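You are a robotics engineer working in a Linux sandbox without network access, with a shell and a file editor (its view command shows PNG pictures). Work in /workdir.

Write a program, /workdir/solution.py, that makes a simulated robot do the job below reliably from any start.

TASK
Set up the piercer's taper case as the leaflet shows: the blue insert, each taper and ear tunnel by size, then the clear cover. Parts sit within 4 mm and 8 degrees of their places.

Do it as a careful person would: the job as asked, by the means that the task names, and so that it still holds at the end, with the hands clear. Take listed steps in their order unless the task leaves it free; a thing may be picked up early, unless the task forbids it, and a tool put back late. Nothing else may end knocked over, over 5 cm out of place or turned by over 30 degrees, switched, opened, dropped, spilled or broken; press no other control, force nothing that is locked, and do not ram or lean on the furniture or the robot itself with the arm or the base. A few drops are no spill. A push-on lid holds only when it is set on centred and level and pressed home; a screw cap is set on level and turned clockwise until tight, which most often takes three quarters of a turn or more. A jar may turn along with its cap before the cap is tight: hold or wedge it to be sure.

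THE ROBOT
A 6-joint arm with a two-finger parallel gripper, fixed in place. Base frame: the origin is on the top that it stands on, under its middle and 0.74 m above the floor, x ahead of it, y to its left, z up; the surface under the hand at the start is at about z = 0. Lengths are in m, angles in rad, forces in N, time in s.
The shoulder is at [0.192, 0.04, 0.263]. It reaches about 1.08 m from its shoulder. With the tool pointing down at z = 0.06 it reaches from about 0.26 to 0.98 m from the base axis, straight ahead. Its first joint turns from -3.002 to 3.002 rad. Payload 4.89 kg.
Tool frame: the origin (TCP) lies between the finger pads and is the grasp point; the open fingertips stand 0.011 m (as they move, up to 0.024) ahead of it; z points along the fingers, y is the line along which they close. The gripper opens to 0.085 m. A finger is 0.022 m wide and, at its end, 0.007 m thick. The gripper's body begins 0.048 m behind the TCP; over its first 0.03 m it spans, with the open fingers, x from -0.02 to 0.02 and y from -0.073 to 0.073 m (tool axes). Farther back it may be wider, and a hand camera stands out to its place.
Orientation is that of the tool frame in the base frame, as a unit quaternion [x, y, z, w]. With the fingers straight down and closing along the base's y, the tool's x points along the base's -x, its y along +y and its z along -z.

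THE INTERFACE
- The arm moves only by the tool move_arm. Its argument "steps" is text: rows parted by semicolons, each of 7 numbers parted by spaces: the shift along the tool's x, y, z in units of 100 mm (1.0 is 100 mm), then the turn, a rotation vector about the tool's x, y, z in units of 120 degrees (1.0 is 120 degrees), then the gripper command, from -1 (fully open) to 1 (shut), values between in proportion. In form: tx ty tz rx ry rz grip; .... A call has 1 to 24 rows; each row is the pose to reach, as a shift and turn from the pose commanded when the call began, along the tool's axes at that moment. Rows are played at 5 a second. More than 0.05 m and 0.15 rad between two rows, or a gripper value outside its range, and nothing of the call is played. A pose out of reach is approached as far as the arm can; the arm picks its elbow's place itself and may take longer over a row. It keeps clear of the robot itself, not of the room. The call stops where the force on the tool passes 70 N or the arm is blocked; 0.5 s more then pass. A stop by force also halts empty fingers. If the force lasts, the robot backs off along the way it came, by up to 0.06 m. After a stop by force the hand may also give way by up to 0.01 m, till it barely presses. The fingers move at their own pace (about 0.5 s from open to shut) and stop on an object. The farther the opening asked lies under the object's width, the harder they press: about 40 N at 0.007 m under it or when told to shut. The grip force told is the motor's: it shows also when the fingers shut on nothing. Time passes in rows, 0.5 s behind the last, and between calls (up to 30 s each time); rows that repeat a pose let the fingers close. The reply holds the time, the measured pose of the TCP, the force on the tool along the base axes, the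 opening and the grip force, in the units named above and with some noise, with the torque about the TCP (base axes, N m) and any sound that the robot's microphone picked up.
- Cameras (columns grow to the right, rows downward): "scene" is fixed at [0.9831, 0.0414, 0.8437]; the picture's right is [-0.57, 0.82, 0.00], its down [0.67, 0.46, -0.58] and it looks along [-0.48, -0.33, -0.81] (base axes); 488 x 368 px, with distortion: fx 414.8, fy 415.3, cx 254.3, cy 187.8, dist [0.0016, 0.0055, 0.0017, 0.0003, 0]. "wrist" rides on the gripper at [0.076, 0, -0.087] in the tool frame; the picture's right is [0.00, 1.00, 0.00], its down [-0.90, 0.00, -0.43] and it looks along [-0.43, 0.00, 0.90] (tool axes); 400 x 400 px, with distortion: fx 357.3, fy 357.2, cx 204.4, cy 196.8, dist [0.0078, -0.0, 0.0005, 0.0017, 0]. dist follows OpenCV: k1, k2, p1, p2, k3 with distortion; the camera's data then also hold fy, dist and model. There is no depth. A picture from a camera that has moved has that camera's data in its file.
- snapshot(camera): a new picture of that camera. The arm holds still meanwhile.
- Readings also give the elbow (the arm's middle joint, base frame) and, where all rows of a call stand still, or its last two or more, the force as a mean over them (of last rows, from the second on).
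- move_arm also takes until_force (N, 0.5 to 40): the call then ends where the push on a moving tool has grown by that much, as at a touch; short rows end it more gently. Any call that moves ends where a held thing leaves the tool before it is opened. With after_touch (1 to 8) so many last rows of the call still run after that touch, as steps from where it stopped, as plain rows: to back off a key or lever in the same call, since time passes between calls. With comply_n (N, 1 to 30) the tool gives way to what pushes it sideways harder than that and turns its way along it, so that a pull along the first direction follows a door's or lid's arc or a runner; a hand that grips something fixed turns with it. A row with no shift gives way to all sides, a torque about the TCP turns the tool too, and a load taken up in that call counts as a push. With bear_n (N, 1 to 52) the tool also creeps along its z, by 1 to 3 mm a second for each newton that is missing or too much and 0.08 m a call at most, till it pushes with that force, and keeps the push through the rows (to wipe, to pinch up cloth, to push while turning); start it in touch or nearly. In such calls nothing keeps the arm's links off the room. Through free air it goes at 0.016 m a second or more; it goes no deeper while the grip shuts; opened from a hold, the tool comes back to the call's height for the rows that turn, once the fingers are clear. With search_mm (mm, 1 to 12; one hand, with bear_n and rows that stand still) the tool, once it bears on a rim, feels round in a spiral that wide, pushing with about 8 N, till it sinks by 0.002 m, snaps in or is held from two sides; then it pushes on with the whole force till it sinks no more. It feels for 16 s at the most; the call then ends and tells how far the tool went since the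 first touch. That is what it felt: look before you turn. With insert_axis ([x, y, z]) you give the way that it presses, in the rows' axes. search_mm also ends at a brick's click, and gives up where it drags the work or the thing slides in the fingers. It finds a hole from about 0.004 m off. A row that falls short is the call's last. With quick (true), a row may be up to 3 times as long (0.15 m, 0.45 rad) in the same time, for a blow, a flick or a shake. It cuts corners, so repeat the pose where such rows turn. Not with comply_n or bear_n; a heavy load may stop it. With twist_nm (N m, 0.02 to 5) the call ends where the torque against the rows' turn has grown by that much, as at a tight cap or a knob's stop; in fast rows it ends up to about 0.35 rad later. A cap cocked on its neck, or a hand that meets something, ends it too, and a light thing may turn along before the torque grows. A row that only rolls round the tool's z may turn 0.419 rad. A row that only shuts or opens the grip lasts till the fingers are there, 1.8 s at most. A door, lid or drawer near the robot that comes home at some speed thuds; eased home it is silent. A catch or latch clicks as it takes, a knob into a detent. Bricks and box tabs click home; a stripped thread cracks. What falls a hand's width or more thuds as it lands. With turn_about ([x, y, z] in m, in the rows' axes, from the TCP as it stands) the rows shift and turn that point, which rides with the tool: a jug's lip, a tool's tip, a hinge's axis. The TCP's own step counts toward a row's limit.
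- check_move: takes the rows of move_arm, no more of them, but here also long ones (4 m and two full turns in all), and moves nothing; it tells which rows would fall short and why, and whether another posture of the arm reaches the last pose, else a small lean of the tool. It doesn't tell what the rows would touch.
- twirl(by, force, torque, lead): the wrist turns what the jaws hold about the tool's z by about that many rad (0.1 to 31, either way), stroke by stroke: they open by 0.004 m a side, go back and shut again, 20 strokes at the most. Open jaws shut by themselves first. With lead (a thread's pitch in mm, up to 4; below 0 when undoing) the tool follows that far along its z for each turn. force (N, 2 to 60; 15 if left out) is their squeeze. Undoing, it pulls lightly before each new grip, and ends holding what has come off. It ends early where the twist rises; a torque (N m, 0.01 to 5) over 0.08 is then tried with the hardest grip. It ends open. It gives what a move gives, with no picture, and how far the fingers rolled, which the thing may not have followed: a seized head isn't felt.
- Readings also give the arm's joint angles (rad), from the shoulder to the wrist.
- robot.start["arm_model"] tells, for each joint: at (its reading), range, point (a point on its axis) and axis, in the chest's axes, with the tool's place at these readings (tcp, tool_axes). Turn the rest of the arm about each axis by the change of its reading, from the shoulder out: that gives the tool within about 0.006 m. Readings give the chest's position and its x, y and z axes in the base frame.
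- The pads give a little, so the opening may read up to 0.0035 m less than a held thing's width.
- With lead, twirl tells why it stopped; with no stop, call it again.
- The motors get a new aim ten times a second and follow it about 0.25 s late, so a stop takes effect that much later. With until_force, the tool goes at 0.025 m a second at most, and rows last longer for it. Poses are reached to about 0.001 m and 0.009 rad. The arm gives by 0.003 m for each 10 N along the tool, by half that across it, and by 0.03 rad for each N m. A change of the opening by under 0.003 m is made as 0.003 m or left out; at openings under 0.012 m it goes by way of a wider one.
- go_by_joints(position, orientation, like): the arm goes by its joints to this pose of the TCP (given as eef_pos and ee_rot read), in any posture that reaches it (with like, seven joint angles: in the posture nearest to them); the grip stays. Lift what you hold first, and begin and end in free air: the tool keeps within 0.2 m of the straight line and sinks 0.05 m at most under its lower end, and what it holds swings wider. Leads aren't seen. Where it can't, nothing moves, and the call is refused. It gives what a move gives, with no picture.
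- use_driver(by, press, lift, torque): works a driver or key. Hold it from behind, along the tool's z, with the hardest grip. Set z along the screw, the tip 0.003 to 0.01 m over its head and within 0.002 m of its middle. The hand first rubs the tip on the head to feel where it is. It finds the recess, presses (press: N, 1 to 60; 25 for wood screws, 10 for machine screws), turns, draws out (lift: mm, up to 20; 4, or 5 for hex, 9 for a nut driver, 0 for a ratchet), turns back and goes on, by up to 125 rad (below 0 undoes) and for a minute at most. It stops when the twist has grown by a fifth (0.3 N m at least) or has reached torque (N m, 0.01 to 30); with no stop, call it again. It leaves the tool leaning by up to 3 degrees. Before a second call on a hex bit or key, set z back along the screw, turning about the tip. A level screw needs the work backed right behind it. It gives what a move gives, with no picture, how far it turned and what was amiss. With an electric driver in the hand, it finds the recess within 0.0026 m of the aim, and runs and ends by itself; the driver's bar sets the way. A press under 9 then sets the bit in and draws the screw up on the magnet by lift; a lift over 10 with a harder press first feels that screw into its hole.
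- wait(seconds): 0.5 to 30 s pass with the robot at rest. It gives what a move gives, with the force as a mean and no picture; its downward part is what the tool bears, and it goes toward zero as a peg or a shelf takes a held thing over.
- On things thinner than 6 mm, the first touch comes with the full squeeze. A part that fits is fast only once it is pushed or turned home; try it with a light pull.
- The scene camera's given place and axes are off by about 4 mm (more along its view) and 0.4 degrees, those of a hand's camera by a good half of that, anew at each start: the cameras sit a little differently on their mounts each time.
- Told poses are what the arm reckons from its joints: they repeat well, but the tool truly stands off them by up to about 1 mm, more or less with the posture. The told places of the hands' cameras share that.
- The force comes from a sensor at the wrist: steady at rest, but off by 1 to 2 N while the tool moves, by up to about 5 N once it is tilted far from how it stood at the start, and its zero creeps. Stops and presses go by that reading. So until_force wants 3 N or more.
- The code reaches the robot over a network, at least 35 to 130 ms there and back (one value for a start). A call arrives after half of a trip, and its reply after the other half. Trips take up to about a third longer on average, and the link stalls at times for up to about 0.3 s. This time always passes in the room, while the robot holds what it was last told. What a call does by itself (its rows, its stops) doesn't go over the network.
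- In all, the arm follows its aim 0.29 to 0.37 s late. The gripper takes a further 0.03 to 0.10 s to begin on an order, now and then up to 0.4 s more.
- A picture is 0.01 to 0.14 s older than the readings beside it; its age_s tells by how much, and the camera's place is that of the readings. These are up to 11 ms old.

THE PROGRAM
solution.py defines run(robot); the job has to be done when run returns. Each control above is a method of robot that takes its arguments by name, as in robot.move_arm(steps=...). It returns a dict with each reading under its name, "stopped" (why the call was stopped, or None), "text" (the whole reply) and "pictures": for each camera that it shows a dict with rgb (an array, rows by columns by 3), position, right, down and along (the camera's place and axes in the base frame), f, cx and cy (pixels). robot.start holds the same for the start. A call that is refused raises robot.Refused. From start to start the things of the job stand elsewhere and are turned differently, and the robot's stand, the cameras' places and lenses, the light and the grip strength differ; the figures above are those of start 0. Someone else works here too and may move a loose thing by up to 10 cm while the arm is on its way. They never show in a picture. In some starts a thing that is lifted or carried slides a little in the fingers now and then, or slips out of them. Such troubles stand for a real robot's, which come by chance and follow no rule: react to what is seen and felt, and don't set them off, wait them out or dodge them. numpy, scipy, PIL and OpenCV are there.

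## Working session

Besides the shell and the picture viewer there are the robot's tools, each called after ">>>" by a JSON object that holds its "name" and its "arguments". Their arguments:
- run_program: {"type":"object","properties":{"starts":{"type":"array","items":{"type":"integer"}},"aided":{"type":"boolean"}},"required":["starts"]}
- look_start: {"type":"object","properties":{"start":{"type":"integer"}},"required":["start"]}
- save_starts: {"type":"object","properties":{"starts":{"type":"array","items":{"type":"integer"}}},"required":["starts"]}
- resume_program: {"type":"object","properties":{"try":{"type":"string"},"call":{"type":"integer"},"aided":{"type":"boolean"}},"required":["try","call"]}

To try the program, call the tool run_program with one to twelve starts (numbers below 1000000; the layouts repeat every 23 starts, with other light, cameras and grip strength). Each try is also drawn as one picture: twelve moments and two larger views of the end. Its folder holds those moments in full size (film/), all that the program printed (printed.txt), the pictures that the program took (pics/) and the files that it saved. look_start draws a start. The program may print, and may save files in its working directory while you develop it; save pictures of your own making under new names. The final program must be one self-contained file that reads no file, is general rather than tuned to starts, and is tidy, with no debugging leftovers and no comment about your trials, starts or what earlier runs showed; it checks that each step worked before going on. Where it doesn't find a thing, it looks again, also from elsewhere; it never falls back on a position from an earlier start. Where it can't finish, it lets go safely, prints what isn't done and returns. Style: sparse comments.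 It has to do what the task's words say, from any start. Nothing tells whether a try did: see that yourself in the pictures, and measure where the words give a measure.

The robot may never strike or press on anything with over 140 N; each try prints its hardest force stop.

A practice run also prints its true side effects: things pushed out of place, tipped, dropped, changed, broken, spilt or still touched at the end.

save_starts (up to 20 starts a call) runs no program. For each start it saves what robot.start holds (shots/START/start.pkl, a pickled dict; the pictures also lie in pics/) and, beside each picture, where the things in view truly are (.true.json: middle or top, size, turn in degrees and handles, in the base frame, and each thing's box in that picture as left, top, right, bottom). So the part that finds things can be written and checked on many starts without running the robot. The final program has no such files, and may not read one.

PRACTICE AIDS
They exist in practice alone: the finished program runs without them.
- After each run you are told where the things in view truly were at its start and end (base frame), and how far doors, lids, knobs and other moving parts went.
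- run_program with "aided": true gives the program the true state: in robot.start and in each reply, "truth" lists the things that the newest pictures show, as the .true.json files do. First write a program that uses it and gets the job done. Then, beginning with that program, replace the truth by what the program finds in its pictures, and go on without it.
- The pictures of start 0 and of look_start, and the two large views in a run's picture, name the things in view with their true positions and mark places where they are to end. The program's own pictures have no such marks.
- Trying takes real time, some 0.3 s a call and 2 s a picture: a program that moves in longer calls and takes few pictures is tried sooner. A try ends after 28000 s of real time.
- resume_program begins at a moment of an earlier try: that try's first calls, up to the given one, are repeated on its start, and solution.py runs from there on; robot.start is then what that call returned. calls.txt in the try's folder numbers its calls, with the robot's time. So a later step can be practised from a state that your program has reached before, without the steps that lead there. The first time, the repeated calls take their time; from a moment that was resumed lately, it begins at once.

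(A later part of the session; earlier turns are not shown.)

```bash
cd /workdir && cat src/d_*.py src/e_*.py src/f_*.py
```

```text
# ---------------------------------------------------------------- the things

# Edges: the thing's tint ends, anything changes, it is darker inside, a dark line, a bright line.
TINT, STEP, SHADE, LINE, GLEAM = range(5)
COLUMNS = np.array([-88, -56, -22, 13, 49, 86]) * MM
FLOOR, PEG_ROW, INSERT_ROW = np.array([4, -24, 22]) * MM


class Edges(namedtuple("Edges", "points tangents outward kinds")):
    def where(self, keep):
        return Edges(*(part[keep] for part in self))


def join(parts):
    return Edges(*map(np.concatenate, zip(*parts)))


def spokes(count):
    angles = (np.arange(count) + 0.5) * 2 * np.pi / count
    return np.c_[np.cos(angles), np.sin(angles), 0 * angles]


def circle(centre, radius, kind, rise=0.0, count=24):
    out = spokes(count)
    return Edges(centre + radius * out, np.cross(UP, out), out + rise * UP, np.full(count, kind))


def segment(a, b, outward, kind, pitch):
    count = max(2, int(np.linalg.norm(b - a) / pitch))
    points = a + np.outer((np.arange(count) + 0.5) / count, b - a)
    return Edges(points, np.tile(b - a, (count, 1)), np.tile(outward, (count, 1)), np.full(count, kind))


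def rectangle(centre, half, kind, pitch):
    ends = centre + np.array([[1, 1, 0], [-1, 1, 0], [-1, -1, 0], [1, -1, 0]]) * np.r_[half[:2], 0]
    return join([segment(a, b, np.cross(b - a, UP), kind, pitch) for a, b in zip(ends, np.roll(ends, -1, 0))])


def box_outline(low, high, eye, kind, pitch):
    """The edges of a box that part the faces turned to the eye from the others."""
    faces = [(axis, side, np.eye(3)[axis] * (2 * side - 1)) for axis in range(3) for side in (0, 1)]
    seen = [(eye - (low, high)[side]) @ normal > 0 for _, side, normal in faces]
    parts = []
    for (i, s, first), front in zip(faces, seen):
        for (j, t, second), also in zip(faces, seen):
            if front and not also and i != j:
                ends = np.array([low, high])
                ends[:, i], ends[:, j] = ends[s, i], ends[t, j]
                parts.append(segment(*ends, first + second, kind, pitch))
    return join(parts)


def box_skin(low, high, pitch):
    points = grid(*(np.linspace(a, b, int((b - a) / pitch) + 2) for a, b in zip(low, high)))
    return points[np.any((points == low) | (points == high), 1)]


class Shape:
    """Its origin is the middle of its underside. A part is gripped over its width at the height middle,
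    with the fingertips at the height tips, and goes into its seat by depth, under the force push.
    A fit of the quality plain is believed anywhere, one of faint where the thing is expected, one of dim in its seat.
    It rights itself from a tilt of steady, and is carried no lower than carry."""
    round = steel = False
    plain, faint, dim = 0.3, 0.22, 0.3
    steady, carry, viewing_height = 0.1, 0.045, 0.28


class Block(Shape):
    turns = np.radians(np.arange(0, 180, 3))

    def __init__(self, size, tint, shade):
        self.size, self.tint, self.shade = np.array(size) * MM, tint, shade
        self.high = self.size * [0.5, 0.5, 1]
        self.low = self.high - self.size
        self.hull = corners(self.low, self.high)
        self.skin = box_skin(self.low, self.high, 5 * MM)

    def edges(self, eye):
        return box_outline(self.low, self.high, eye, TINT, 6 * MM)

    def chart(self, views):
        return chart(views, self.paint, (0, self.size[2]))

    def paint(self, view):
        return (view.layer(self.tint)[..., 0] - self.shade).clip(-0.4, 0.4)

    def pattern(self, points):
        """What the chart should and should not show round the origin."""
        outside = np.max(np.abs(points) - self.high[:2], -1)
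        return outside < 0, (outside > 0) & (outside < 12 * MM)


class Insert(Block):
    turns = np.radians(np.arange(0, 360, 3))
    width, middle, tips, depth, play = np.array([38, 11, 7, 5, 0]) * MM
    plain, faint, dim, push = 0.6, 0.4, 0.4, 20

    def __init__(self):
        super().__init__((214, 38, 15), COLOURS[1], 0.7)

    def edges(self, eye):
        holes = [circle([x, 0, self.size[2]], (5.3 + i) * MM, SHADE) for i, x in enumerate(COLUMNS)]
        return join([box_outline(self.low, self.high, eye, TINT, 4 * MM), *holes])


class Case(Block):
    turns = Insert.turns

    def __init__(self):
        super().__init__((242, 116, 14), WARM, 0)
        ribs = rectangle([0, INSERT_ROW, 7.5 * MM], np.array([109.5, 21.5]) * MM, GLEAM, 5 * MM)
        ribs = ribs.where(np.any(np.abs(ribs.points[:, :2] - [0, INSERT_ROW]) < [0.098, 0.013], 1))
        rim = rectangle(12 * MM * UP, np.array([119.7, 56.6]) * MM, GLEAM, 7 * MM)
        parts, floor = [ribs, rim], self.skin[self.skin[:, 2] == 0] + FLOOR * UP
        skin = [floor, ribs.points + 1.5 * MM * (unit(ribs.outward) + UP)]
        skin += [rim.points + side * unit(rim.outward) for side in (-1.5 * MM, 1.5 * MM)]
        for i, x in enumerate(COLUMNS):
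            label = np.array([x, -44 * MM, FLOOR + 0.3 * MM])
            peg = circle([x, PEG_ROW, self.size[2]], (2 + i) * MM, STEP, count=8 + 3 * i)
            letters = rectangle(label + np.array([5.1, -0.45, 0]) * MM, np.array([6.4, 1.9]) * MM, SHADE, 1.2 * MM)
            digits = rectangle(label + np.array([-7.6, 0.05, 0]) * MM, np.array([3.5, 2.55]) * MM, SHADE, 1.5 * MM)
            parts += [peg, letters, digits]
            skin += [peg.points + out * MM * peg.outward for out in (0.5, -1.5, -3.5)]
        self.marks, self.skin = join(parts), np.concatenate(skin)

    def edges(self, eye):
        return self.marks

    def chart(self, views):
        return chart(views, lambda view: view.darkness(7).clip(0, 0.3), [7 * MM])

    def pattern(self, points):
        gap = KDTree(self.marks.points[:, :2]).query(points)[0]
        return gap < 4 * MM, (gap > 6 * MM) & (gap < 20 * MM)


class LinedCase(Case):
    """The case with the insert in it."""
    plain, faint, seat = 0.45, 0.3, np.array([0, INSERT_ROW, FLOOR])

    def __init__(self):
        super().__init__()
        self.insert = Insert()
        self.tint = self.insert.tint

    def edges(self, eye):
        lining = self.insert.edges(eye - self.seat)
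        aside = np.any(np.abs(self.marks.points - self.seat)[:, :2] > self.insert.high[:2] + 8 * MM, 1)
        return join([self.marks.where(aside), lining._replace(points=lining.points + self.seat)])

    def chart(self, views):
        return self.insert.chart(views)

    def pattern(self, points):
        return self.insert.pattern(points - self.seat[:2])


class Rack(Block):
    cups, brim = grid([-55.5, 0, 55.5], [-29, 29], [0]) * MM, 18 * MM

    def __init__(self):
        super().__init__((172, 116, 6), WARM, 0.6)

    def add_cups(self, feet):
        """A cup is as wide as the taper with its foot in it needs; an empty one counts as the widest."""
        for cup in self.cups:
            number = min([5, *np.flatnonzero(np.linalg.norm(feet - cup, axis=1) < 0.015)])
            rim = cup + (9.3 + number) * MM * spokes(24)
            self.skin = np.r_[self.skin, rim + (self.brim - 6 * MM) * UP, rim + self.brim * UP]


class Cover(Block):
    width, middle, tips, depth, play = np.array([16, 108, 101, 10, 2]) * MM
    plain, faint, push = 0.42, 0.36, 10

    def __init__(self):
        super().__init__((233, 107, 90), TEAL, 0.6)
        handle = np.array([[-26, -8, 90], [26, 8, 116]]) * MM
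        self.hull = np.r_[self.hull, corners(*handle)]
        self.skin = np.r_[self.skin, box_skin(*handle, 5 * MM)]

    def edges(self, eye):
        handle = rectangle(116 * MM * UP, np.array([23.5, 5.5]) * MM, STEP, 1.2 * MM)
        return join([super().edges(eye), handle])


class Leaflet(Block):
    """It stands like a tent, with the printed side toward its -y."""
    turns = Insert.turns

    def __init__(self):
        super().__init__((420, 193, 265), WARM, 0.6)
        skin = box_skin(self.low - [0.03, 0, 0], self.high + [0.03, 0, 0], 12 * MM)
        self.hull, self.skin = (np.c_[x, y * (1 - z / self.size[2]), z] for x, y, z in (self.hull.T, skin.T))

    def edges(self, eye):
        feet, ridge = self.hull[[0, 4]], self.hull[[1, 5]]
        sides = [segment(a, b, a * [1, 0, 0], TINT, 8 * MM) for a, b in zip(feet, ridge)]
        return join([segment(*feet, feet.mean(0), TINT, 8 * MM), *sides])

    def chart(self, views):
        return chart(views, self.paint, [0])

    def pattern(self, points):
        front = points[..., 1] < self.low[1] + 0.03
        return [part & front for part in super().pattern(points)]


class Round(Shape):
    """A turned shape, given by heights and radii in mm."""
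    round, bore, faint, carry, viewing_height = True, 0.0, 0.12, 0.035, 0.22

    def __init__(self, number, heights, radii):
        self.number, self.tint = number, COLOURS[number]
        self.steel = self.tint is WARM
        self.heights, self.radii = np.array(heights) * MM, np.array(radii) * MM
        self.length = self.heights[-1]
        levels = np.linspace(0, self.length, int(self.length / 0.004) + 1)
        self.hull = self.skin = np.concatenate([self.radius(z) * spokes(12) + z * UP for z in levels])

    def radius(self, z):
        return np.interp(z, self.heights, self.radii)

    def contour(self, eye, levels, kind):
        """The lines along which the side turns away from the eye."""
        r = self.radius(levels)
        slope = (self.radius(levels + 1e-4) - r) / 1e-4
        cosine = (r + slope * (eye[2] - levels)) / (np.hypot(*eye[:2]) + 1e-9)
        sides = []
        for angle in heading(eye) + np.outer([1, -1], np.arccos(cosine.clip(-1, 1))):
            out = np.c_[np.cos(angle), np.sin(angle), 0 * angle]
            side = Edges(r[:, None] * out + np.outer(levels, UP), slope[:, None] * out + UP, out, np.full(len(r), kind))
            sides.append(side.where(np.abs(cosine) < 0.95))
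        return join(sides)

    def visible(self, edges, eye):
        """Leaves out what the shape hides itself, and outline that lies in front of it."""
        probes = edges.points + 0.4 * MM * unit(edges.outward) * np.where(edges.kinds == SHADE, -1, 1)[:, None]
        steps = np.linspace(-1, 1, 60) ** 3 * 1.2 * self.length
        x, y, z = (probes[:, None] + steps[:, None] * unit(eye - probes)[:, None]).T
        r = np.hypot(x, y)
        solid = (z > 0) & (z < self.length) & (r < self.radius(z)) & (r > self.bore)
        return edges.where(~solid[steps > 0].any(0) & ~(solid.any(0) & (edges.kinds == TINT)))


class Taper(Round):
    middle, tips, depth = np.array([24, 17.5, 15]) * MM
    plain, steady = 0.36, 0.16

    def __init__(self, number):
        super().__init__(number, (0, 32, 69.3 + 2.8 * number), (5 + number, 5 + number, 2.1))
        self.width, self.dim = (11.7 + 2 * number) * MM, 0.2 if self.steel else 0.06

    def edges(self, eye):
        side = STEP if self.steel else TINT
        levels = np.r_[13, 16, 24, 32.5:self.length / MM:5] * MM
        ringed = self.steel or np.linalg.norm(eye) < 0.35  # from afar the rings blur, and colour tells more
        rings = [circle(z * MM * UP, self.width / 2 - 0.4 * MM, LINE) for z in (20.5, 28.5) if ringed]
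        tip = circle(self.length * UP, self.radii[-1], side, 1, 8)
        return self.visible(join([self.contour(eye, levels, side), tip, *rings]), eye)


class Tunnel(Round):
    middle, tips, depth = np.array([8, 1.5, 10]) * MM
    plain, steady = 0.48, 0.46

    def __init__(self, number):
        super().__init__(number, (0, 4, 12, 16), np.array([6.85, 5, 5, 6.85]) + number)
        self.width, self.bore = 2 * self.radii[0], (4.05 + number) * MM

    def edges(self, eye):
        side = STEP if self.steel else TINT
        parts = [self.contour(eye, np.array([2, 5, 7, 9, 11, 14]) * MM, side)]
        for z, rise in ((0, -1), (self.length, 1)):
            parts += [circle(z * UP, self.width / 2, side, rise), circle(z * UP, self.bore, SHADE, -rise)]
        return self.visible(join(parts), eye)


# ---------------------------------------------------------------- fitting a shape to pictures

Fit = namedtuple("Fit", "frame quality")


class Trace:
    """A shape's edges as one view should show them."""

    def __init__(self, shape, frame, view):
        camera = view.camera
        edges = shape.edges(frame.inv()(camera.p))
        self.view, self.image, self.kinds = view, view.layer(shape.tint), edges.kinds
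        self.points = frame(edges.points)
        normals = unit(np.cross(edges.tangents @ frame.R.T, self.points - camera.p))
        self.normals = normals * np.sign(np.sum(normals * (edges.outward @ frame.R.T), 1, keepdims=True))
        flat = self.normals @ camera.R[:, :2]
        self.across = unit(flat)
        self.pixel = (self.points - camera.p) @ camera.R[:, 2] * np.linalg.norm(flat, axis=1) / view.f
        self.pixels = view.project(self.points)
        self.shown = view.shows(self.pixels)

    def respond(self, pixels):
        """How plainly each edge shows at these pixels; 1 is plain."""
        span = np.where(self.kinds >= LINE, np.maximum(1.8, 1.5 * MM / (np.abs(self.pixel) + 1e-6)), 1.2)
        inner, middle, outer = (cv2.remap(self.image, (pixels + (k * span)[:, None] * self.across).astype(np.float32),
                                          None, cv2.INTER_LINEAR) for k in (-1, 0, 1))
        inside, on, outside = (np.maximum(np.maximum(s[..., 1], s[..., 2]), s[..., 3]) for s in (inner, middle, outer))
        change = inner - outer
        return np.choose(self.kinds, [change[..., 0] / 0.6, np.linalg.norm(change[..., 1:], axis=-1) / 0.35,
                                      (outside - inside) / 0.2, (np.minimum(inside, outside) - on) / 0.15,
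                                      (on - np.maximum(inside, outside)) / 0.15])

    def offsets(self, reach):
        """How far outward each edge really lies, and how sure that is."""
        steps = np.arange(-reach - 1, reach + 1.1, 0.33)[:, None]
        response = self.respond(self.pixels + steps[..., None] * self.across)
        best = np.argmax(np.tanh(response / 2) * np.exp(-0.3 * (steps / reach) ** 2), 0)
        top = response[best, np.arange(len(best))]
        share = np.maximum(response - 0.7 * top, 0) * (np.abs(steps - steps[best, 0]) < 1.5)
        offset = (share * steps).sum(0) / (share.sum(0) + 1e-9)
        return offset, np.tanh(np.maximum(top, 0)) ** 2 * self.shown * (np.abs(offset) < reach)


def traces(shape, frame, views):
    return [trace for trace in (Trace(shape, frame, view) for view in views) if len(trace.points)]


def facing(views, shape, frame):
    return [view for view in views if view.shows(view.project(frame(shape.skin[::7]))).mean() > 0.15]


def slide(shape, frame, views, reach=0.0, step=1.5 * MM):
    """The best of all level shifts of a frame within reach."""
    steps = np.arange(-int(reach / step), int(reach / step) + 1) * step
    shifts = grid(steps, steps, [0.0])
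    total, count = np.zeros(len(shifts)), 20.0
    for trace in traces(shape, frame, views):
        pixels = trace.view.project(trace.points + shifts[:, None])
        shown = trace.view.shows(pixels)
        total, count = total + (np.tanh(trace.respond(pixels)) * shown).sum(1), count + shown.sum(1)
    best = np.argmax(total / count)
    return Fit(frame.moved(shifts[best]), (total / count)[best])


def refine(shape, seed, views, spread, axes=np.eye(3), reaches=(4, 3, 2, 1.5, 1.5), mount_spread=None):
    """Pulls a frame onto the edges in the views. Spread is how far it is free to shift (mm) and to
    turn (degrees) about the axes; with mount_spread the camera's seat is corrected along with it."""
    freedom = np.r_[spread, np.zeros(6) if mount_spread is None else mount_spread]
    freedom = freedom * np.tile(np.repeat([MM, np.radians(1)], 3), 2)
    pivot = seed(shape.hull.mean(0))
    frame, change = seed, np.zeros(12)
    for reach in reaches:
        rows, misses, weights = [], [], []
        for trace in traces(shape, frame, views):
            offset, sure = trace.offsets(reach)
            n, points, camera = trace.normals, trace.points, trace.view.camera
            rows.append(np.c_[n @ axes, np.cross(points - pivot, n) @ axes, -n @ camera.R,
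                              -np.cross(points - camera.p, n) @ camera.R] * freedom / trace.pixel[:, None])
            misses.append(offset)
            weights.append(sure)
        if not rows:
            break
        J, miss, sure = map(np.concatenate, (rows, misses, weights))
        step, weight = np.zeros(12), sure
        for _ in range(4):
            step = np.linalg.solve(J.T * weight @ J + np.eye(12), J.T * weight @ miss - change)
            weight = sure / (1 + ((miss - J @ step) / (0.3 * reach)) ** 2)
        change += step
        shift, turn, _, _ = (change * freedom).reshape(4, 3)
        turn = rot(axes @ turn)
        frame = Frame(pivot + axes @ shift + turn @ (seed.p - pivot), turn @ seed.R)
        if mount_spread is not None:
            _, _, shift, turn = (step * freedom).reshape(4, 3)
            views[0].optics.mount = views[0].optics.mount @ Frame(shift, rot(turn))
    return slide(shape, frame, views)


def best_of(fits):
    return max(fits, key=lambda fit: fit.quality, default=Fit(None, -1.0))


def calibrate(shape, frame, views):
    """A thing's fit and the camera's seat, from views with the wrist rolled differently."""
    optics, seen, turns = views[0].optics, [], np.radians([0, -0.8, 0.8, -1.6, 1.6])
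    told = optics.mount
    for view in views:
        tries = [frame.moved(z * MM * UP, turn * UP) for z in range(-9, 10, 3) for turn in turns]
        rough = best_of(slide(shape, start, [view], 14 * MM, 1.2 * MM) for start in tries)
        seen.append(refine(shape, rough.frame, [view], (2, 2, 3, 0, 0, 1)).frame)
        frame, turns = Frame(frame.p, seen[-1].R), [0.0]
    rows = np.concatenate([np.c_[np.eye(3)[:, :2], -view.seat.R] for view in views])
    both = np.linalg.lstsq(rows, np.concatenate([own.p - frame.p for own in seen]), rcond=None)[0]
    optics.mount = told.moved(both[2:])
    fit = refine(shape, frame.moved(np.r_[both[:2], 0]), views, (3, 3, 0, 0, 0, 1),
                 reaches=(3, 3, 2, 2, 1.5, 1.5), mount_spread=[2] * 3 + [0.2] * 3)
    mount, optics.mount = optics.mount, told
    return fit, mount


# ---------------------------------------------------------------- finding things

LEVEL = np.array([1, 1, 0, 0, 0, 1])
FREE = np.array([3, 3, 2, 8, 8, 8])


def standing(place, z, yaw=0.0):
    return Frame(np.r_[place[:2], z], spin(yaw))


def tilt(frame):
    return np.arccos(np.clip(frame.R[2, 2], -1, 1))


def block_seeds(shape, views, count):
    """Where the shape's pattern matches the chart best."""
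    image = shape.chart(views)
    half = int((np.hypot(*shape.high[:2]) + 0.02) / CELL)
    steps = np.arange(-half, half + 1) * CELL
    wanted, unwanted = shape.pattern(np.dstack(np.meshgrid(steps, steps)))
    pattern = blur((wanted / wanted.sum() - unwanted / unwanted.sum()).astype(np.float32), 0.8)
    best, yaws = np.full_like(image, -9), np.zeros_like(image)
    for yaw in shape.turns:
        turned = cv2.warpAffine(pattern, cv2.getRotationMatrix2D((half, half), -np.degrees(yaw), 1), pattern.shape)
        score = cv2.filter2D(image, -1, turned, borderType=cv2.BORDER_CONSTANT)
        yaws[score > best] = yaw
        best = np.maximum(best, score)
    return [standing(CHART_PLACES[cell], 0, yaws[cell]) for cell in peaks(best, count, 0.03)]


def settle_block(shape, seed, views, reach, turns=(0,)):
    views = facing(views, shape, seed)
    rough = best_of(slide(shape, seed.moved(0, np.radians(turn) * UP), views, reach) for turn in turns)
    return refine(shape, rough.frame, views, 3 * LEVEL)


def displaced(shape, frame, views):
    """A block that was moved along its length still fits in part where it was, but better elsewhere."""
    if shape.round:
        return False
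    same, *others = (slide(shape, frame.moved(x * MM * frame.R[:, 0]), views) for x in np.r_[0, -110:-8:2, 10:111:2])
    return best_of(others).quality > same.quality + 0.05


def rough_fits(shape, views):
    """Fits for a camera whose seat is not yet known, so that each view has to be taken by itself."""
    for seed in block_seeds(shape, views, 5):
        fullest = sorted(views, key=lambda view: -view.shows(view.project(seed(shape.skin))).mean())[:3]
        for flip in (0, np.pi):
            fits = [settle_block(shape, seed.moved(0, flip * UP), [view], 13 * MM, (-1.5, 0, 1.5)) for view in fullest]
            yield Fit(best_of(fits).frame, np.mean([fit.quality for fit in fits]))


def round_seeds(shape, views, lying, area):
    """Spots of the shape's colour; for steel, dark spots or a standing taper's dark rings."""
    height = shape.width / 2 if lying else shape.middle + 3 * MM
    radius, ringed = shape.width / 2 / CELL, isinstance(shape, Taper)
    if shape.steel:
        image = chart(views, lambda view: view.darkness(7 if ringed else 21).clip(0, 0.6), [height])
    else:
        image = chart(views, lambda view: view.layer(shape.tint)[..., 0].clip(0, 1), [height])
    if shape.steel and ringed and not lying:
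        r = np.hypot(*np.mgrid[-15:16, -15:16])
        ring, beyond = np.exp(-(r - radius) ** 2), (r > 1.5 * radius) & (r < 15)
        score = cv2.filter2D(image, -1, ring / ring.sum() - beyond / beyond.sum())
    else:
        score = blur(image, 0.7 * radius) - (1 + shape.steel) * blur(image, 2 * radius)
    return [CHART_PLACES[cell] for cell in peaks(score * area, 8, 0.02) if score[cell] > 0.005]


def resting(shape, place, floor, lean=0.0, yaw=0.0):
    """The shape with its middle over a place, leaning that much toward yaw, and touching the floor."""
    R = spin(yaw) @ rot([0, lean, 0])
    return Frame(np.r_[place[:2] - shape.middle * R[:2, 2], floor - (shape.hull @ R[2]).min()], R)


def clutter(shape, frame, views):
    """Steel has no colour to tell it by, so a fit counts less where the shape would fit beside it too."""
    def beside(distance):
        return [slide(shape, frame.moved(distance * aside), views).quality for aside in spokes(16)]

    return np.mean(beside(4 * MM)) if isinstance(shape, Taper) else max(0, max(beside(8 * MM)) - 0.25)


def settle_round(shape, place, views, floors, reach, lying):
    if isinstance(shape, Taper):
        leans = [(np.pi / 2, yaw) for yaw in np.arange(32) * np.pi / 16] if lying else [(0, 0)]
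    elif lying:
        leans = [(np.pi / 2, yaw) for yaw in np.arange(8) * np.pi / 8]
    else:
        leans = [(0, 0)] + [(0.4, yaw) for yaw in np.arange(6) * np.pi / 3]
    seeds = [resting(shape, place, floor, *lean) for floor in floors for lean in leans]
    views = facing(views, shape, seeds[0])
    rough = sorted((slide(shape, seed, views, reach, max(1.5 * MM, reach / 9)) for seed in seeds),
                   key=lambda fit: -fit.quality)
    fit = best_of(refine(shape, fit.frame, views, FREE, reaches=(3, 2, 2, 1.5, 1.5))
                  for fit in rough[:3] if fit.quality > 0.1)
    if fit.frame is None:
        return fit
    if tilt(fit.frame) < 0.6:
        floor = min(floors, key=lambda z: abs(z - fit.frame.p[2]))
        plumb = refine(shape, standing(fit.frame(shape.middle * UP), floor), views, 2 * LEVEL)
        propped = len(floors) > 1 and tilt(fit.frame) > 0.14
        fit = plumb if plumb.quality > fit.quality - (0.03 if propped else 0.12) else fit
    return Fit(fit.frame, fit.quality - clutter(shape, fit.frame, views)) if shape.steel else fit
```

```bash
cd /workdir && cat src/g_*.py
```

```text
# ---------------------------------------------------------------- planning

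COMPASS = np.arange(24) * np.pi / 12
BOTH_WAYS = np.array([0, np.pi])
STAND = np.array([[-0.1, -0.22, 0], [0.137, 0.22, 0.05]])
TRUNK = np.array([[-0.03, -0.09, 0], [0.15, 0.09, 0.35]])
ROBOT_SKIN = np.r_[box_skin(*STAND, 0.01), box_skin(*TRUNK, 0.02)]
HAND_CAMERA = np.array([0.076, 0, -0.087])
LEVELS, HEADROOM = (0.035, 0.045, 0.06, 0.08, 0.105, 0.135), 9 * MM
PAD = 11 * MM
PADS = np.concatenate([corners(*box) for box in hand_boxes(0.02)[:2]])


def slack_yaw(p):
    """The yaw at which the wrist is not wound."""
    return heading(p) - np.arcsin(0.13 / max(np.hypot(*p[:2]), 0.15))


def winding(pose):
    return wrap(pose.yaw - slack_yaw(pose.p))


def unwound(pose):
    return pose._replace(yaw=slack_yaw(pose.p) + winding(pose))


def putting(point, place, yaw, lean):
    """The pose that puts a point of the tool frame at a place."""
    return Pose(place - Pose(np.zeros(3), yaw, lean).frame(point), yaw, lean)


class Room:
    """What the arm has to keep clear of, with the hand opened so far and perhaps a load in it."""

    def __init__(self, kinematics, skins, ceiling, opening, load=None, held=None):
        self.kinematics, self.ceiling = kinematics, ceiling
        self.levels = load and [level for level in LEVELS if level >= load.carry]
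        self.tree = KDTree(np.concatenate([ROBOT_SKIN, *skins]))
        boxes = hand_boxes(opening)
        self.solids = [(Frame(np.zeros(3), np.eye(3)), boxes)]
        self.corners = np.concatenate([corners(*box) for box in boxes])
        self.behind_pads = self.corners[16:]
        if load:
            self.solids.append((held, np.array([[load.hull.min(0), load.hull.max(0)]])))
            self.corners = np.r_[self.corners, held(load.hull)]

    def height(self, pose):
        return pose.frame(self.corners)[:, 2].min()

    def lifted(self, pose, level=None):
        return pose.raised(pose.p[2] - self.height(pose) + (level or self.ceiling))

    def hand_gap(self, pose):
        frame = pose.frame
        near = self.tree.data[self.tree.query_ball_point(frame([0, 0, -0.03]), 0.21)]
        near = near[near[:, 2] > self.height(pose) - MM]
        gap = frame(self.behind_pads)[:, 2].min()
        for place, boxes in self.solids:
            local = (frame @ place).inv()(near)
            outside = np.maximum(boxes[:, :1] - local, local - boxes[:, 1:])
            gap = (np.linalg.norm(outside.clip(0), axis=2) + outside.max(2).clip(None, 0)).min(initial=gap)
        return gap

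    def arm_gaps(self, poses):
        """For each pose the room left round the forearm and wrist, or -1 where it is out of reach."""
        ok, joints = self.kinematics.solve(poses)
        links = [joints[:, i] + share * (joints[:, i + 1] - joints[:, i])
                 for i, share in ((2, 0.5), (2, 0.75), (2, 1), (3, 1), (4, 0.5))]
        return np.where(ok, np.minimum(self.tree.query(links)[0], np.array(links)[..., 2]).min(0) - 0.06, -1)

    def choose(self, options, least, ample):
        """The best of (cost, pose) that can be come down to from above, or None; a gap under ample costs more."""
        options = sorted(((cost, unwound(pose)) for cost, pose in options), key=lambda option: option[0])
        best, lowest = None, np.inf
        for i in range(0, len(options), 100):
            costs, poses = zip(*options[i:i + 100])
            if costs[0] >= lowest:
                break
            tops = [self.lifted(pose) for pose in poses]
            gaps = self.arm_gaps([*poses, *tops]).reshape(2, -1).min(0)
            for cost, pose, top, gap in zip(costs, poses, tops, gaps):
                for step in [pose, *between([pose, top], 0.012, 1)]:
                    gap = min(gap, self.hand_gap(step)) if gap >= least and cost < lowest else -1
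                    total = cost + 3 * max(0, 1 - gap / ample)
                    if gap < least or total >= lowest:
                        break
                else:
                    best, lowest = pose, total
        return best

    def skim(self, path, limit):
        """A path with each pose as low as it is free, and a cost by its height; None where that reaches the limit."""
        path = [pose._replace(p=pose.p * [1, 1, 0]) for pose in path]
        poses, levels = [path[0], *between(path, 0.02, 0.135)], []
        for pose in poses:
            least = min(0.015, *(0.005 + np.linalg.norm(pose.p - end.p) / 8 for end in (path[0], path[-1])))
            free = (level for level in self.levels if self.hand_gap(self.lifted(pose, level - HEADROOM)) > least)
            levels.append(next(free, np.inf))
            cost = np.sum(maximum_filter1d(levels, 3) ** 2) + (len(poses) - len(levels)) * self.levels[0] ** 2
            if cost >= limit:
                return None, limit
        return [self.lifted(pose, level) for pose, level in zip(poses, maximum_filter1d(levels, 3))], cost

    def low_route(self, start, goal):
        """The way on which a load has least far to fall, with a step aside at either end; or None."""
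        path = [start, goal]
        best, lowest = None, np.inf
        for end, i in ((start, 1), (goal, -1)):
            asides = [end.shifted(0.09 * spin(end.yaw + turn)[:, 0]) for turn in COMPASS[::2]]
            for other in [path] + [[*path[:i], aside, *path[i:]] for aside in asides]:
                way, cost = self.skim(other, lowest)
                if way and self.arm_gaps(way).min() > 0.008:
                    path, best, lowest = other, way, cost
        return best

    def high_route(self, start, goal):
        """A free way from above one pose to above another, or None."""
        for least, level in grid([0.015, 0.003], self.ceiling + np.array([0, 0.06, 0.18])):
            a, b = self.lifted(start, level), self.lifted(goal, level)
            middle = (a.p + b.p) / 2
            hub = np.r_[0.62 * unit(middle[:2] + [0.05, 0.1]), middle[2]]
            for via in ([], [b._replace(p=a.p)], [a._replace(p=b.p)], [a._replace(p=hub), b._replace(p=hub)]):
                poses = between([a, *via, b], 0.012, 0.15)
                if all(self.height(pose) > 0.025 and self.hand_gap(pose) > least for pose in poses):
                    if self.arm_gaps(poses).min() > least:
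                        return [a, *via, b]
        return None


def viewpoints(target, height, slant, yaw):
    """Poses from which the hand camera sees a target at that height, slant and yaw, or nearly so."""
    for turn, lean, higher in grid(wrap(COMPASS), [0, -0.17, 0.17, 0.35], [0, 0.05, 0.1]):
        eye = target + (height + higher) * (UP - np.tan(slant + lean) * spin(yaw + turn)[:, 0])
        yield abs(turn) + 4 * abs(lean) + 15 * higher, putting(HAND_CAMERA, eye, yaw + turn, lean)


def upright_lean(shape, held):
    """The tool's lean at which what it holds stands upright."""
    lean = np.arctan2(-held.R[0, 2], -held.R[2, 2])
    return (lean + 2.1) % np.pi - 2.1 if isinstance(shape, Tunnel) else lean


def grips(shape, frame, shallow):
    """The ways to take a thing, the better first: the width between the jaws, and poses with their costs."""
    if not shape.round:
        yield shape.width, grasps(shape, frame, heading(frame.R[:, 0]) + BOTH_WAYS, [shape.middle], -2 * MM)
    elif tilt(frame) < 0.15:
        yield shape.width, grasps(shape, frame, COMPASS, [shape.middle], -4 * MM)
    else:
        yaws = heading(frame.R[:, 2]) + BOTH_WAYS
        stations = np.arange(8 * MM, shape.length - 0.015, 4 * MM) if isinstance(shape, Taper) else [shape.middle]
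        overlap = -0.27 * shape.width if shallow else -2 * MM
        yield shape.width, grasps(shape, frame, yaws, stations, 2 * MM if tilt(frame) > 1 and not shallow else overlap)
        if isinstance(shape, Tunnel):
            width = shape.length if tilt(frame) > 1 else shape.width
            yield width, grasps(shape, frame, yaws + np.pi / 2, stations, overlap)


def grasps(shape, frame, yaws, stations, overlap):
    """Poses that grip a thing at stations along its axis, with the pads reaching past the axis by overlap."""
    floor = frame(shape.hull)[:, 2].min()
    below = shape.middle - shape.tips + (0.01 if tilt(frame) > 1 else 0)
    for station, yaw, lean, higher in grid(stations, yaws, np.radians(np.r_[-35:36:5]), np.r_[0:11:2] * MM):
        point = frame(station * UP)
        height = max(floor + 1.5 * MM, point[2] - below) + higher + PAD * (abs(np.sin(lean)) + np.cos(lean))
        if (height - point[2]) * np.cos(lean) < PAD - overlap:
            pose = putting([0, 0, fingertip(shape.width) - PAD], np.r_[point[:2], height], yaw, lean)
            upright = upright_lean(shape, pose.frame.inv() @ frame)
            awkward = 2 * abs(lean) + abs(upright) + 6 * max(0, -1.05 - upright, upright - 0.6)
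            yield awkward + 400 * higher + 100 * abs(station - shape.middle), pose


def gripped(shape, held):
    """A thing's frame in the tool frame once the jaws have centred and squared it."""
    middle = held(shape.middle * UP) * [1, 0, 1]
    if abs(held.R[1, 2]) > 0.7:
        return Frame(middle - shape.middle * held.R[:, 2], held.R)
    z = unit(held.R[:, 2] * [1, 0, 1])
    y = np.array([0, 1.0 if shape.round else np.sign(held.R[1, 1]), 0])
    held = Frame(middle - shape.middle * z, np.c_[np.cross(y, z), y, z])
    if abs(np.arctan2(-z[0], -z[2]) - upright_lean(shape, held)) > 1:
        return held @ Frame(shape.length * UP, rot([0, np.pi, 0]))
    return held


def setting(shape, held, goal, yaw):
    """The pose near a yaw that brings a held thing to its goal."""
    lean = upright_lean(shape, held)
    if not shape.round:
        turn = heading(goal.R[:, 0]) - heading((Pose(0, yaw, lean).frame.R @ held.R)[:, 0])
        yaw += wrap(2 * turn) / 2 if isinstance(shape, Cover) else wrap(turn)
    return putting(held.p, goal.p, yaw, lean)


def set_downs(shape, held, spots):
    """Poses that put a held thing on the bare top: upright if that can be done, else lying."""
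    middle = held(shape.middle * UP)
    load = np.r_[held(shape.hull), PADS] - middle
    leans = upright_lean(shape, held) + np.pi / 24 * np.r_[-24:25]
    for lean in leans[(leans > -1.4) & (leans < 0.8)]:
        hand = Pose(np.zeros(3), 0, lean).frame
        slant = tilt(hand @ held)
        cost = 6 * slant if slant < shape.steady else 8 + 6 * abs(slant - np.pi / 2) + abs(lean)
        height = -hand(load)[:, 2].min()
        for far, spot in spots:
            for yaw in COMPASS[::2]:
                pose = putting(middle, np.r_[spot, height], yaw, lean)
                yield cost + far + 0.1 * abs(winding(pose)), pose
```

```bash
cd /workdir && sed -n 1,300p src/h_job.py
```

```text
# ---------------------------------------------------------------- the job

ATTEMPTS = 16
# From roomy to cramped: the jaws' extra opening, the least gap round the hand, and whether a shallow grip will do.
LEEWAYS = ((11 * MM, 0.0, False), (5 * MM, -0.5 * MM, False), (5 * MM, -0.5 * MM, True), (5 * MM, -3 * MM, True))
NUDGES = np.array([[0, 0], [0, 0], [1.2, 0], [-1.2, 0], [0, 0.8], [0, -0.8], [2.4, 0], [-2.4, 0]]) * MM
# How far the leading corner is outward and above the rim, and how much higher the block is across and along from it.
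TUCK = np.array([[-2, 5, 6.5, 12], [-2, -3.5, 6.5, 12], [1, -3.5, 6.5, 12], [1, -3.5, 0, 12], [0.5, -3.5, 0, 0]]) * MM


class Thing:
    """A part belongs at home in the frame of its guide; misses are places where the hand did not find it."""

    def __init__(self, name, shape, guide=None, home=None):
        self.name, self.shape, self.guide = name, shape, guide
        self.home = guide and Frame(np.array(home, float), np.eye(3))
        self.frame, self.placed, self.pressed = None, False, False
        self.attempts, self.misses = 0, []

    @property
    def goal(self):
        return self.guide.frame @ self.home

    @property
    def hull(self):
        return self.frame(self.shape.hull)

    @property
    def centre(self):
        return self.frame(self.shape.hull.mean(0))

    def covers(self, place, margin):
        return np.all(np.abs(self.frame.inv()(np.r_[place[:2], 0])[:2]) < self.shape.high[:2] + margin)

    def missed(self, frame):
        return sum(np.linalg.norm(frame.p - miss) < 0.015 for miss in self.misses)

    def at_home(self, frame):
        own = self.goal.inv() @ frame
        if isinstance(self.shape, Cover) and own.R[0, 0] < 0:
            own = own @ standing([0, 0], 0, np.pi)
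        if self.shape.round:
            return np.abs(own.p).max() < 3 * MM and tilt(own) < 0.13
        foot = self.shape.hull[:8:2]
        return np.abs(own(foot) - foot).max() < 3 * MM


class Job:
    def __init__(self, robot):
        self.robot, self.arm = robot, Arm(robot)
        self.optics = Optics(robot.start["pictures"]["wrist"], self.arm.tool)
        self.leaflet = Thing("leaflet", Leaflet())
        self.board = Thing("board", Block((160, 104, 6), WARM, 1.8))
        self.rack = Thing("rack", Rack())
        self.case = Thing("case", Case())
        self.insert = Thing("insert", Insert(), self.case, [0, INSERT_ROW, FLOOR])
        self.cover = Thing("cover", Cover(), self.case, [0, 0, FLOOR])
        self.tapers = [Thing(f"{10 + 2 * i} mm taper", Taper(i), self.insert, [x, 0, 0]) for i, x in enumerate(COLUMNS)]
        self.tunnels = [Thing(f"{10 + 2 * i} mm ear tunnel", Tunnel(i), self.case, [x, PEG_ROW, FLOOR])
                        for i, x in enumerate(COLUMNS)]
        self.steps = [[self.insert], self.tapers, self.tunnels, [self.cover]]
        self.parts = sum(self.steps, [])
        self.things = [self.leaflet, self.board, self.rack, self.case, *self.parts]
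        self.load = self.grip = self.held = self.spots = None
        self.chosen, self.shunned = [], []

    # ------------------------------------------------------------ getting about

    def known(self, but=None):
        return [thing for thing in self.things if thing.frame is not None and thing not in (but, self.load)]

    def room(self, opening, but=None, held=None):
        skins, ceiling = [thing.frame(thing.shape.skin) for thing in self.known(but)], 0.29
        if self.leaflet.frame is not None:
            blocks = [thing.hull for thing in self.things if thing.frame is not None and not thing.shape.round]
            back = np.concatenate(blocks)[:, 1].min() - 5 * MM
            wall = grid(np.arange(0, 1.3, 0.03), [back], np.arange(0, 0.8, 0.03))
            skins, ceiling = [*skins, wall], 0.128
        return Room(self.arm.kinematics, skins, ceiling, opening, held and self.load.shape, held)

    def choose(self, room, options, least, ample):
        """Poses like those of failed attempts cost more, so that the next attempt differs."""
        def penalty(pose):
            return sum(np.linalg.norm(pose.p - bad.p) < 0.01 and abs(wrap(pose.yaw - bad.yaw)) < 0.4
                       for bad in self.shunned)

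        pose = room.choose(((cost + penalty(pose), pose) for cost, pose in options), least, ample)
        self.chosen += [pose] if pose else []
        return pose

    def lift(self):
        top = self.room(self.arm.width, held=self.held).lifted(self.arm.pose)
        if top.p[2] > self.arm.tool.p[2] + 5 * MM:
            self.arm.move(top)

    def way_to(self, goal, opening=FULL_OPENING):
        """A way to above a pose, or None. An empty hand is lifted and takes the opening as it goes."""
        widest = self.arm.width if self.load else max(opening, self.arm.width)
        if not self.load and opening != self.arm.opening:
            self.lift()
            self.arm.opening = opening
        room = self.room(widest, held=self.held)
        return self.load and room.low_route(self.arm.pose, goal) or room.high_route(self.arm.pose, goal)

    def travel(self, goal, opening=FULL_OPENING):
        way = self.way_to(goal, opening)
        if way is None:
            raise Trouble("there is no free way")
        if self.load:
            self.arm.move(way.pop(0))
        self.arm.move(*way)

    # ------------------------------------------------------------ looking

    def look(self):
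        picture = self.robot.snapshot(camera="wrist")["pictures"]["wrist"]
        return View(picture, self.arm.tool, self.arm.width, self.optics)

    def look_from(self, options):
        """A view from the best of the poses, as a list that is empty where none can be reached."""
        room = self.room(self.arm.width if self.load else FULL_OPENING, held=self.held)
        options = [(cost, pose) for cost, pose in options if pose.p[2] > room.lifted(pose).p[2] - 0.02]
        pose = self.choose(room, options, 0.015, 0.03)
        way = pose and self.way_to(pose)
        if not way:
            return []
        self.arm.move(*way, pose)
        view = self.look()
        return [view.without([self.arm.tool(self.held(self.load.shape.hull))]) if self.load else view]

    def survey(self, yaw=-np.pi / 2):
        xs = np.linspace(0.2, 0.95, 6)
        places = [(x, y, 0) for y, row in ((-0.36, xs), (-0.12, xs[:0:-1]), (0.08, xs[1:-1])) for x in row]
        return [view for place in places for view in self.look_from(viewpoints(place, 0.41, 0.3, yaw))]

    def inspect(self, thing, frame):
        """Close views of a place from two opposite sides and from above."""
        target, yaw = frame(thing.shape.hull.mean(0)), self.arm.pose.yaw
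        if not thing.shape.round or self.case.covers(target, 0):
            axis = self.case.frame.R[:, 1] if thing.shape.round else frame.R[:, int(thing is not self.cover)]
            yaw += wrap(2 * (heading(axis) - yaw)) / 2
        turn = -np.pi / 2 * np.sign(wrap(yaw - slack_yaw(target)))
        return [view for k, slant in enumerate((0.55, 0.16, 0.55))
                for view in self.look_from(viewpoints(target, thing.shape.viewing_height, slant, yaw + k * turn))]

    def bare(self, views, thing, more=()):
        """The views without the things that would hide or mimic this one."""
        others = [other for other in self.known(thing) if other.shape.round or other in more
                  or (other, thing, other.placed) == (self.insert, self.case, False)]
        hulls = [other.hull for other in others]
        if thing.shape.round and thing.shape.tint == self.insert.shape.tint and self.insert in self.known():
            hulls.append(self.insert.hull)
        if thing is self.tunnels[-1] and self.rack.frame is not None:
            hulls += [self.rack.frame(cup + thing.shape.hull + 4 * MM * UP) for cup in Rack.cups]
        return [view.without(hulls) for view in views]

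    # ------------------------------------------------------------ finding

    def floors(self, thing, place):
        """The heights on which a thing may rest at a place."""
        if thing.shape.round:
            under = [self.board, self.rack, self.case, self.insert, self.cover]
        else:
            under = [self.case] if thing.guide else []
        under = [other for other in under if other.frame is not None and other.covers(place, 0.012)]
        floors = [FLOOR if other is self.case else other.frame(other.shape.high)[2] for other in under]
        if self.rack in under and thing.attempts > 1:
            floors.append(Rack.brim)
        return floors if any(other.covers(place, -0.015) for other in under) else [0.0, *floors]

    def settle(self, thing, frame, views, reach):
        """The best fit near a frame."""
        shape, place = thing.shape, frame(thing.shape.hull.mean(0))
        floors = self.floors(thing, place)
        if shape.round:
            return settle_round(shape, frame(shape.middle * UP), views, floors, reach, tilt(frame) > 1)
        flips = (0, np.pi) if thing is self.insert and not thing.placed else (0,)
        seeds = [standing(place, floor, heading(frame.R[:, 0]) + flip) for floor in floors for flip in flips]
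        fit = best_of(settle_block(shape, seed, views, reach, (-1.5, 0, 1.5)) for seed in seeds)
        if thing.guide and not thing.placed and len(views) > 1:
            free = refine(shape, fit.frame, facing(views, shape, fit.frame), [3] * 6, reaches=(4, 4, 3, 2, 1.5, 1.5))
            rise = (free.frame(shape.hull) - fit.frame(shape.hull))[:, 2].max()
            return free if rise > 3 * MM and free.quality > fit.quality else fit
        return fit

    def search(self, thing, views, wary=True):
        """Fits of a thing anywhere in the views, the likeliest first."""
        shape = thing.shape
        pale = not shape.tint.pure and thing is not self.case
        mimics = [self.leaflet] + [self.insert, self.case] * (wary and pale)
        mimics += [self.board] * (thing is self.rack) + [self.rack] * (wary and thing is self.tunnels[-1])
        views = [view.without([corners(*STAND)]) for view in self.bare(views, thing, mimics)]
        if not shape.round:
            fits = [self.settle(thing, seed, views, 6 * MM) for seed in block_seeds(shape, views, 3)]
            yield from sorted(fits, key=lambda fit: -fit.quality)
            return
        before_wall = (CHART_PLACES - self.leaflet.frame.p[:2]) @ self.leaflet.frame.R[:2, 1] < 0
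        area = before_wall & (np.linalg.norm(CHART_PLACES, axis=2) < 1.12) & (CHART_PLACES[..., 0] > 0.05)
        fits = []
        for lying in (False, True):
            reach = (20 if lying and isinstance(shape, Taper) else 6) * MM
            fits += [settle_round(shape, place, views, self.floors(thing, place), reach, lying)
                     for place in round_seeds(shape, views, lying, area)]
            fits.sort(key=lambda fit: -fit.quality)
            while fits and fits[0].quality > shape.plain * (0.5 if lying else 1):
                best = fits[0]
                yield best
                fits = [fit for fit in fits if fit.frame and np.linalg.norm(fit.frame.p - best.frame.p) > 0.015]

    def guesses(self, thing, seen):
        """Where a thing may be: where it was, then close by, then anywhere."""
        if thing.frame is not None:
            centre = thing.centre * [1, 1, 0]
            yield thing.frame
            seen = seen + [view for yaw in (0, 2.1, 4.2) for view in
                           self.look_from(viewpoints(centre, 0.36, 0.35, slack_yaw(centre) - 2.1 + yaw))]
        for wary, yaw in ((True, None), (True, -np.pi / 2), (False, 0.0)):
            seen = seen if yaw is None else self.survey(yaw)
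            for fit in islice(self.search(thing, seen, wary), 4):
                if fit.quality > 0.5 * thing.shape.plain:
                    yield fit.frame

    def locate(self, thing, seen=()):
        def trust(fit):
            return fit.quality - 0.1 * thing.missed(fit.frame)

        fits = []
        for guess in self.guesses(thing, list(seen)):
            views = self.bare(self.inspect(thing, guess), thing)
            fit = self.settle(thing, guess, views, 9 * MM)
            if fit.quality > 0.65 * thing.shape.plain and not displaced(thing.shape, fit.frame, views):
                fits.append(fit)
                if trust(fit) > thing.shape.plain:
                    break
        if not fits:
            raise Lost(f"the {thing.name} was not found")
        self.update(thing, max(fits, key=trust).frame)

    def update(self, thing, frame):
        """Notes a thing's frame; the case and what is in it go together."""
        group = [other for other in self.known() if other.placed or other is self.case]
        if thing in (self.case, self.insert) and thing in group:
            change = frame @ thing.frame.inv()
            for other in group:
                other.frame = change @ other.frame
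        thing.frame = frame

    def take_stock(self):
        for yaw in (-np.pi / 2, 0.0, -np.pi / 4):
            views = self.survey(yaw)
            self.leaflet.frame = next(self.search(self.leaflet, views)).frame
            if self.calibrate(views):
                break
        else:
            raise Trouble("the case was not found")
        rounds = sorted(self.tapers + self.tunnels, key=lambda thing: (thing.shape.steel, thing in self.tapers))
        for thing in (self.leaflet, self.insert, self.board, self.rack, self.cover, *rounds):
            fit = next(self.search(thing, views), best_of([]))
            thing.frame = fit.frame if fit.quality > 0.5 * thing.shape.plain else None
        for thing in self.parts:
            if thing.frame is None or thing.shape.steel:
                self.locate(thing, views)
        if self.rack.frame is not None:
            self.rack.shape.add_cups(self.rack.frame.inv()([taper.frame.p for taper in self.tapers]))
        outline = cv2.convexHull(np.float32([thing.centre[:2] for thing in self.parts]))
        self.spots = np.array([spot for spot in grid(np.arange(0.3, 0.9, 0.02), np.arange(-0.4, 0.2, 0.02))
                               if cv2.pointPolygonTest(outline, spot, True) > -0.03])

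    def calibrate(self, survey):
        """Finds the case, and by it the camera's seat; tells whether that worked."""
        survey = [view.without([self.leaflet.hull, corners(*STAND)]) for view in survey]
        guesses = sorted(rough_fits(self.case.shape, survey), key=lambda fit: -fit.quality)[:3]
        place, views = guesses[0].frame.p, []
        for turn, z in ((-2.4, 0.15), (-0.8, 0.15), (0.8, 0.15), (2.4, 0.15), (2.4, 0.125)):
            views += self.look_from((abs(off), Pose(place + z * UP, slack_yaw(place) + turn + off, 0))
                                    for off in (0, -0.3, 0.3))
        if len(views) < 3:
            return False
        fit, mount = max((calibrate(self.case.shape, guess.frame, views) for guess in guesses),
                         key=lambda result: result[0].quality)
        if fit.quality > 0.45:
            self.case.frame, self.optics.mount = fit.frame, mount
        return fit.quality > 0.45

    # ------------------------------------------------------------ handling

    def track(self, thing, views, reach, spread):
        """Corrects a thing's frame; tells whether it is still about there."""
        views = self.bare(views, thing)
        turns = np.radians([0, -1.5, 1.5] if reach > 5 * MM else [0])
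        rough = best_of(slide(thing.shape, thing.frame.moved(0, turn * UP), views, reach, MM) for turn in turns)
        fit = refine(thing.shape, rough.frame, views, spread, reaches=(3, 2, 1.5, 1.5))
        if fit.quality > max(thing.shape.faint, 0.3):
            self.update(thing, fit.frame)
        return fit.quality > thing.shape.faint

    def verify(self, thing):
        views = self.look_from(viewpoints(thing.centre, thing.shape.viewing_height, 0.4, self.arm.pose.yaw))
        if not self.track(thing, views, 3 * MM, LEVEL):
            self.locate(thing)
```

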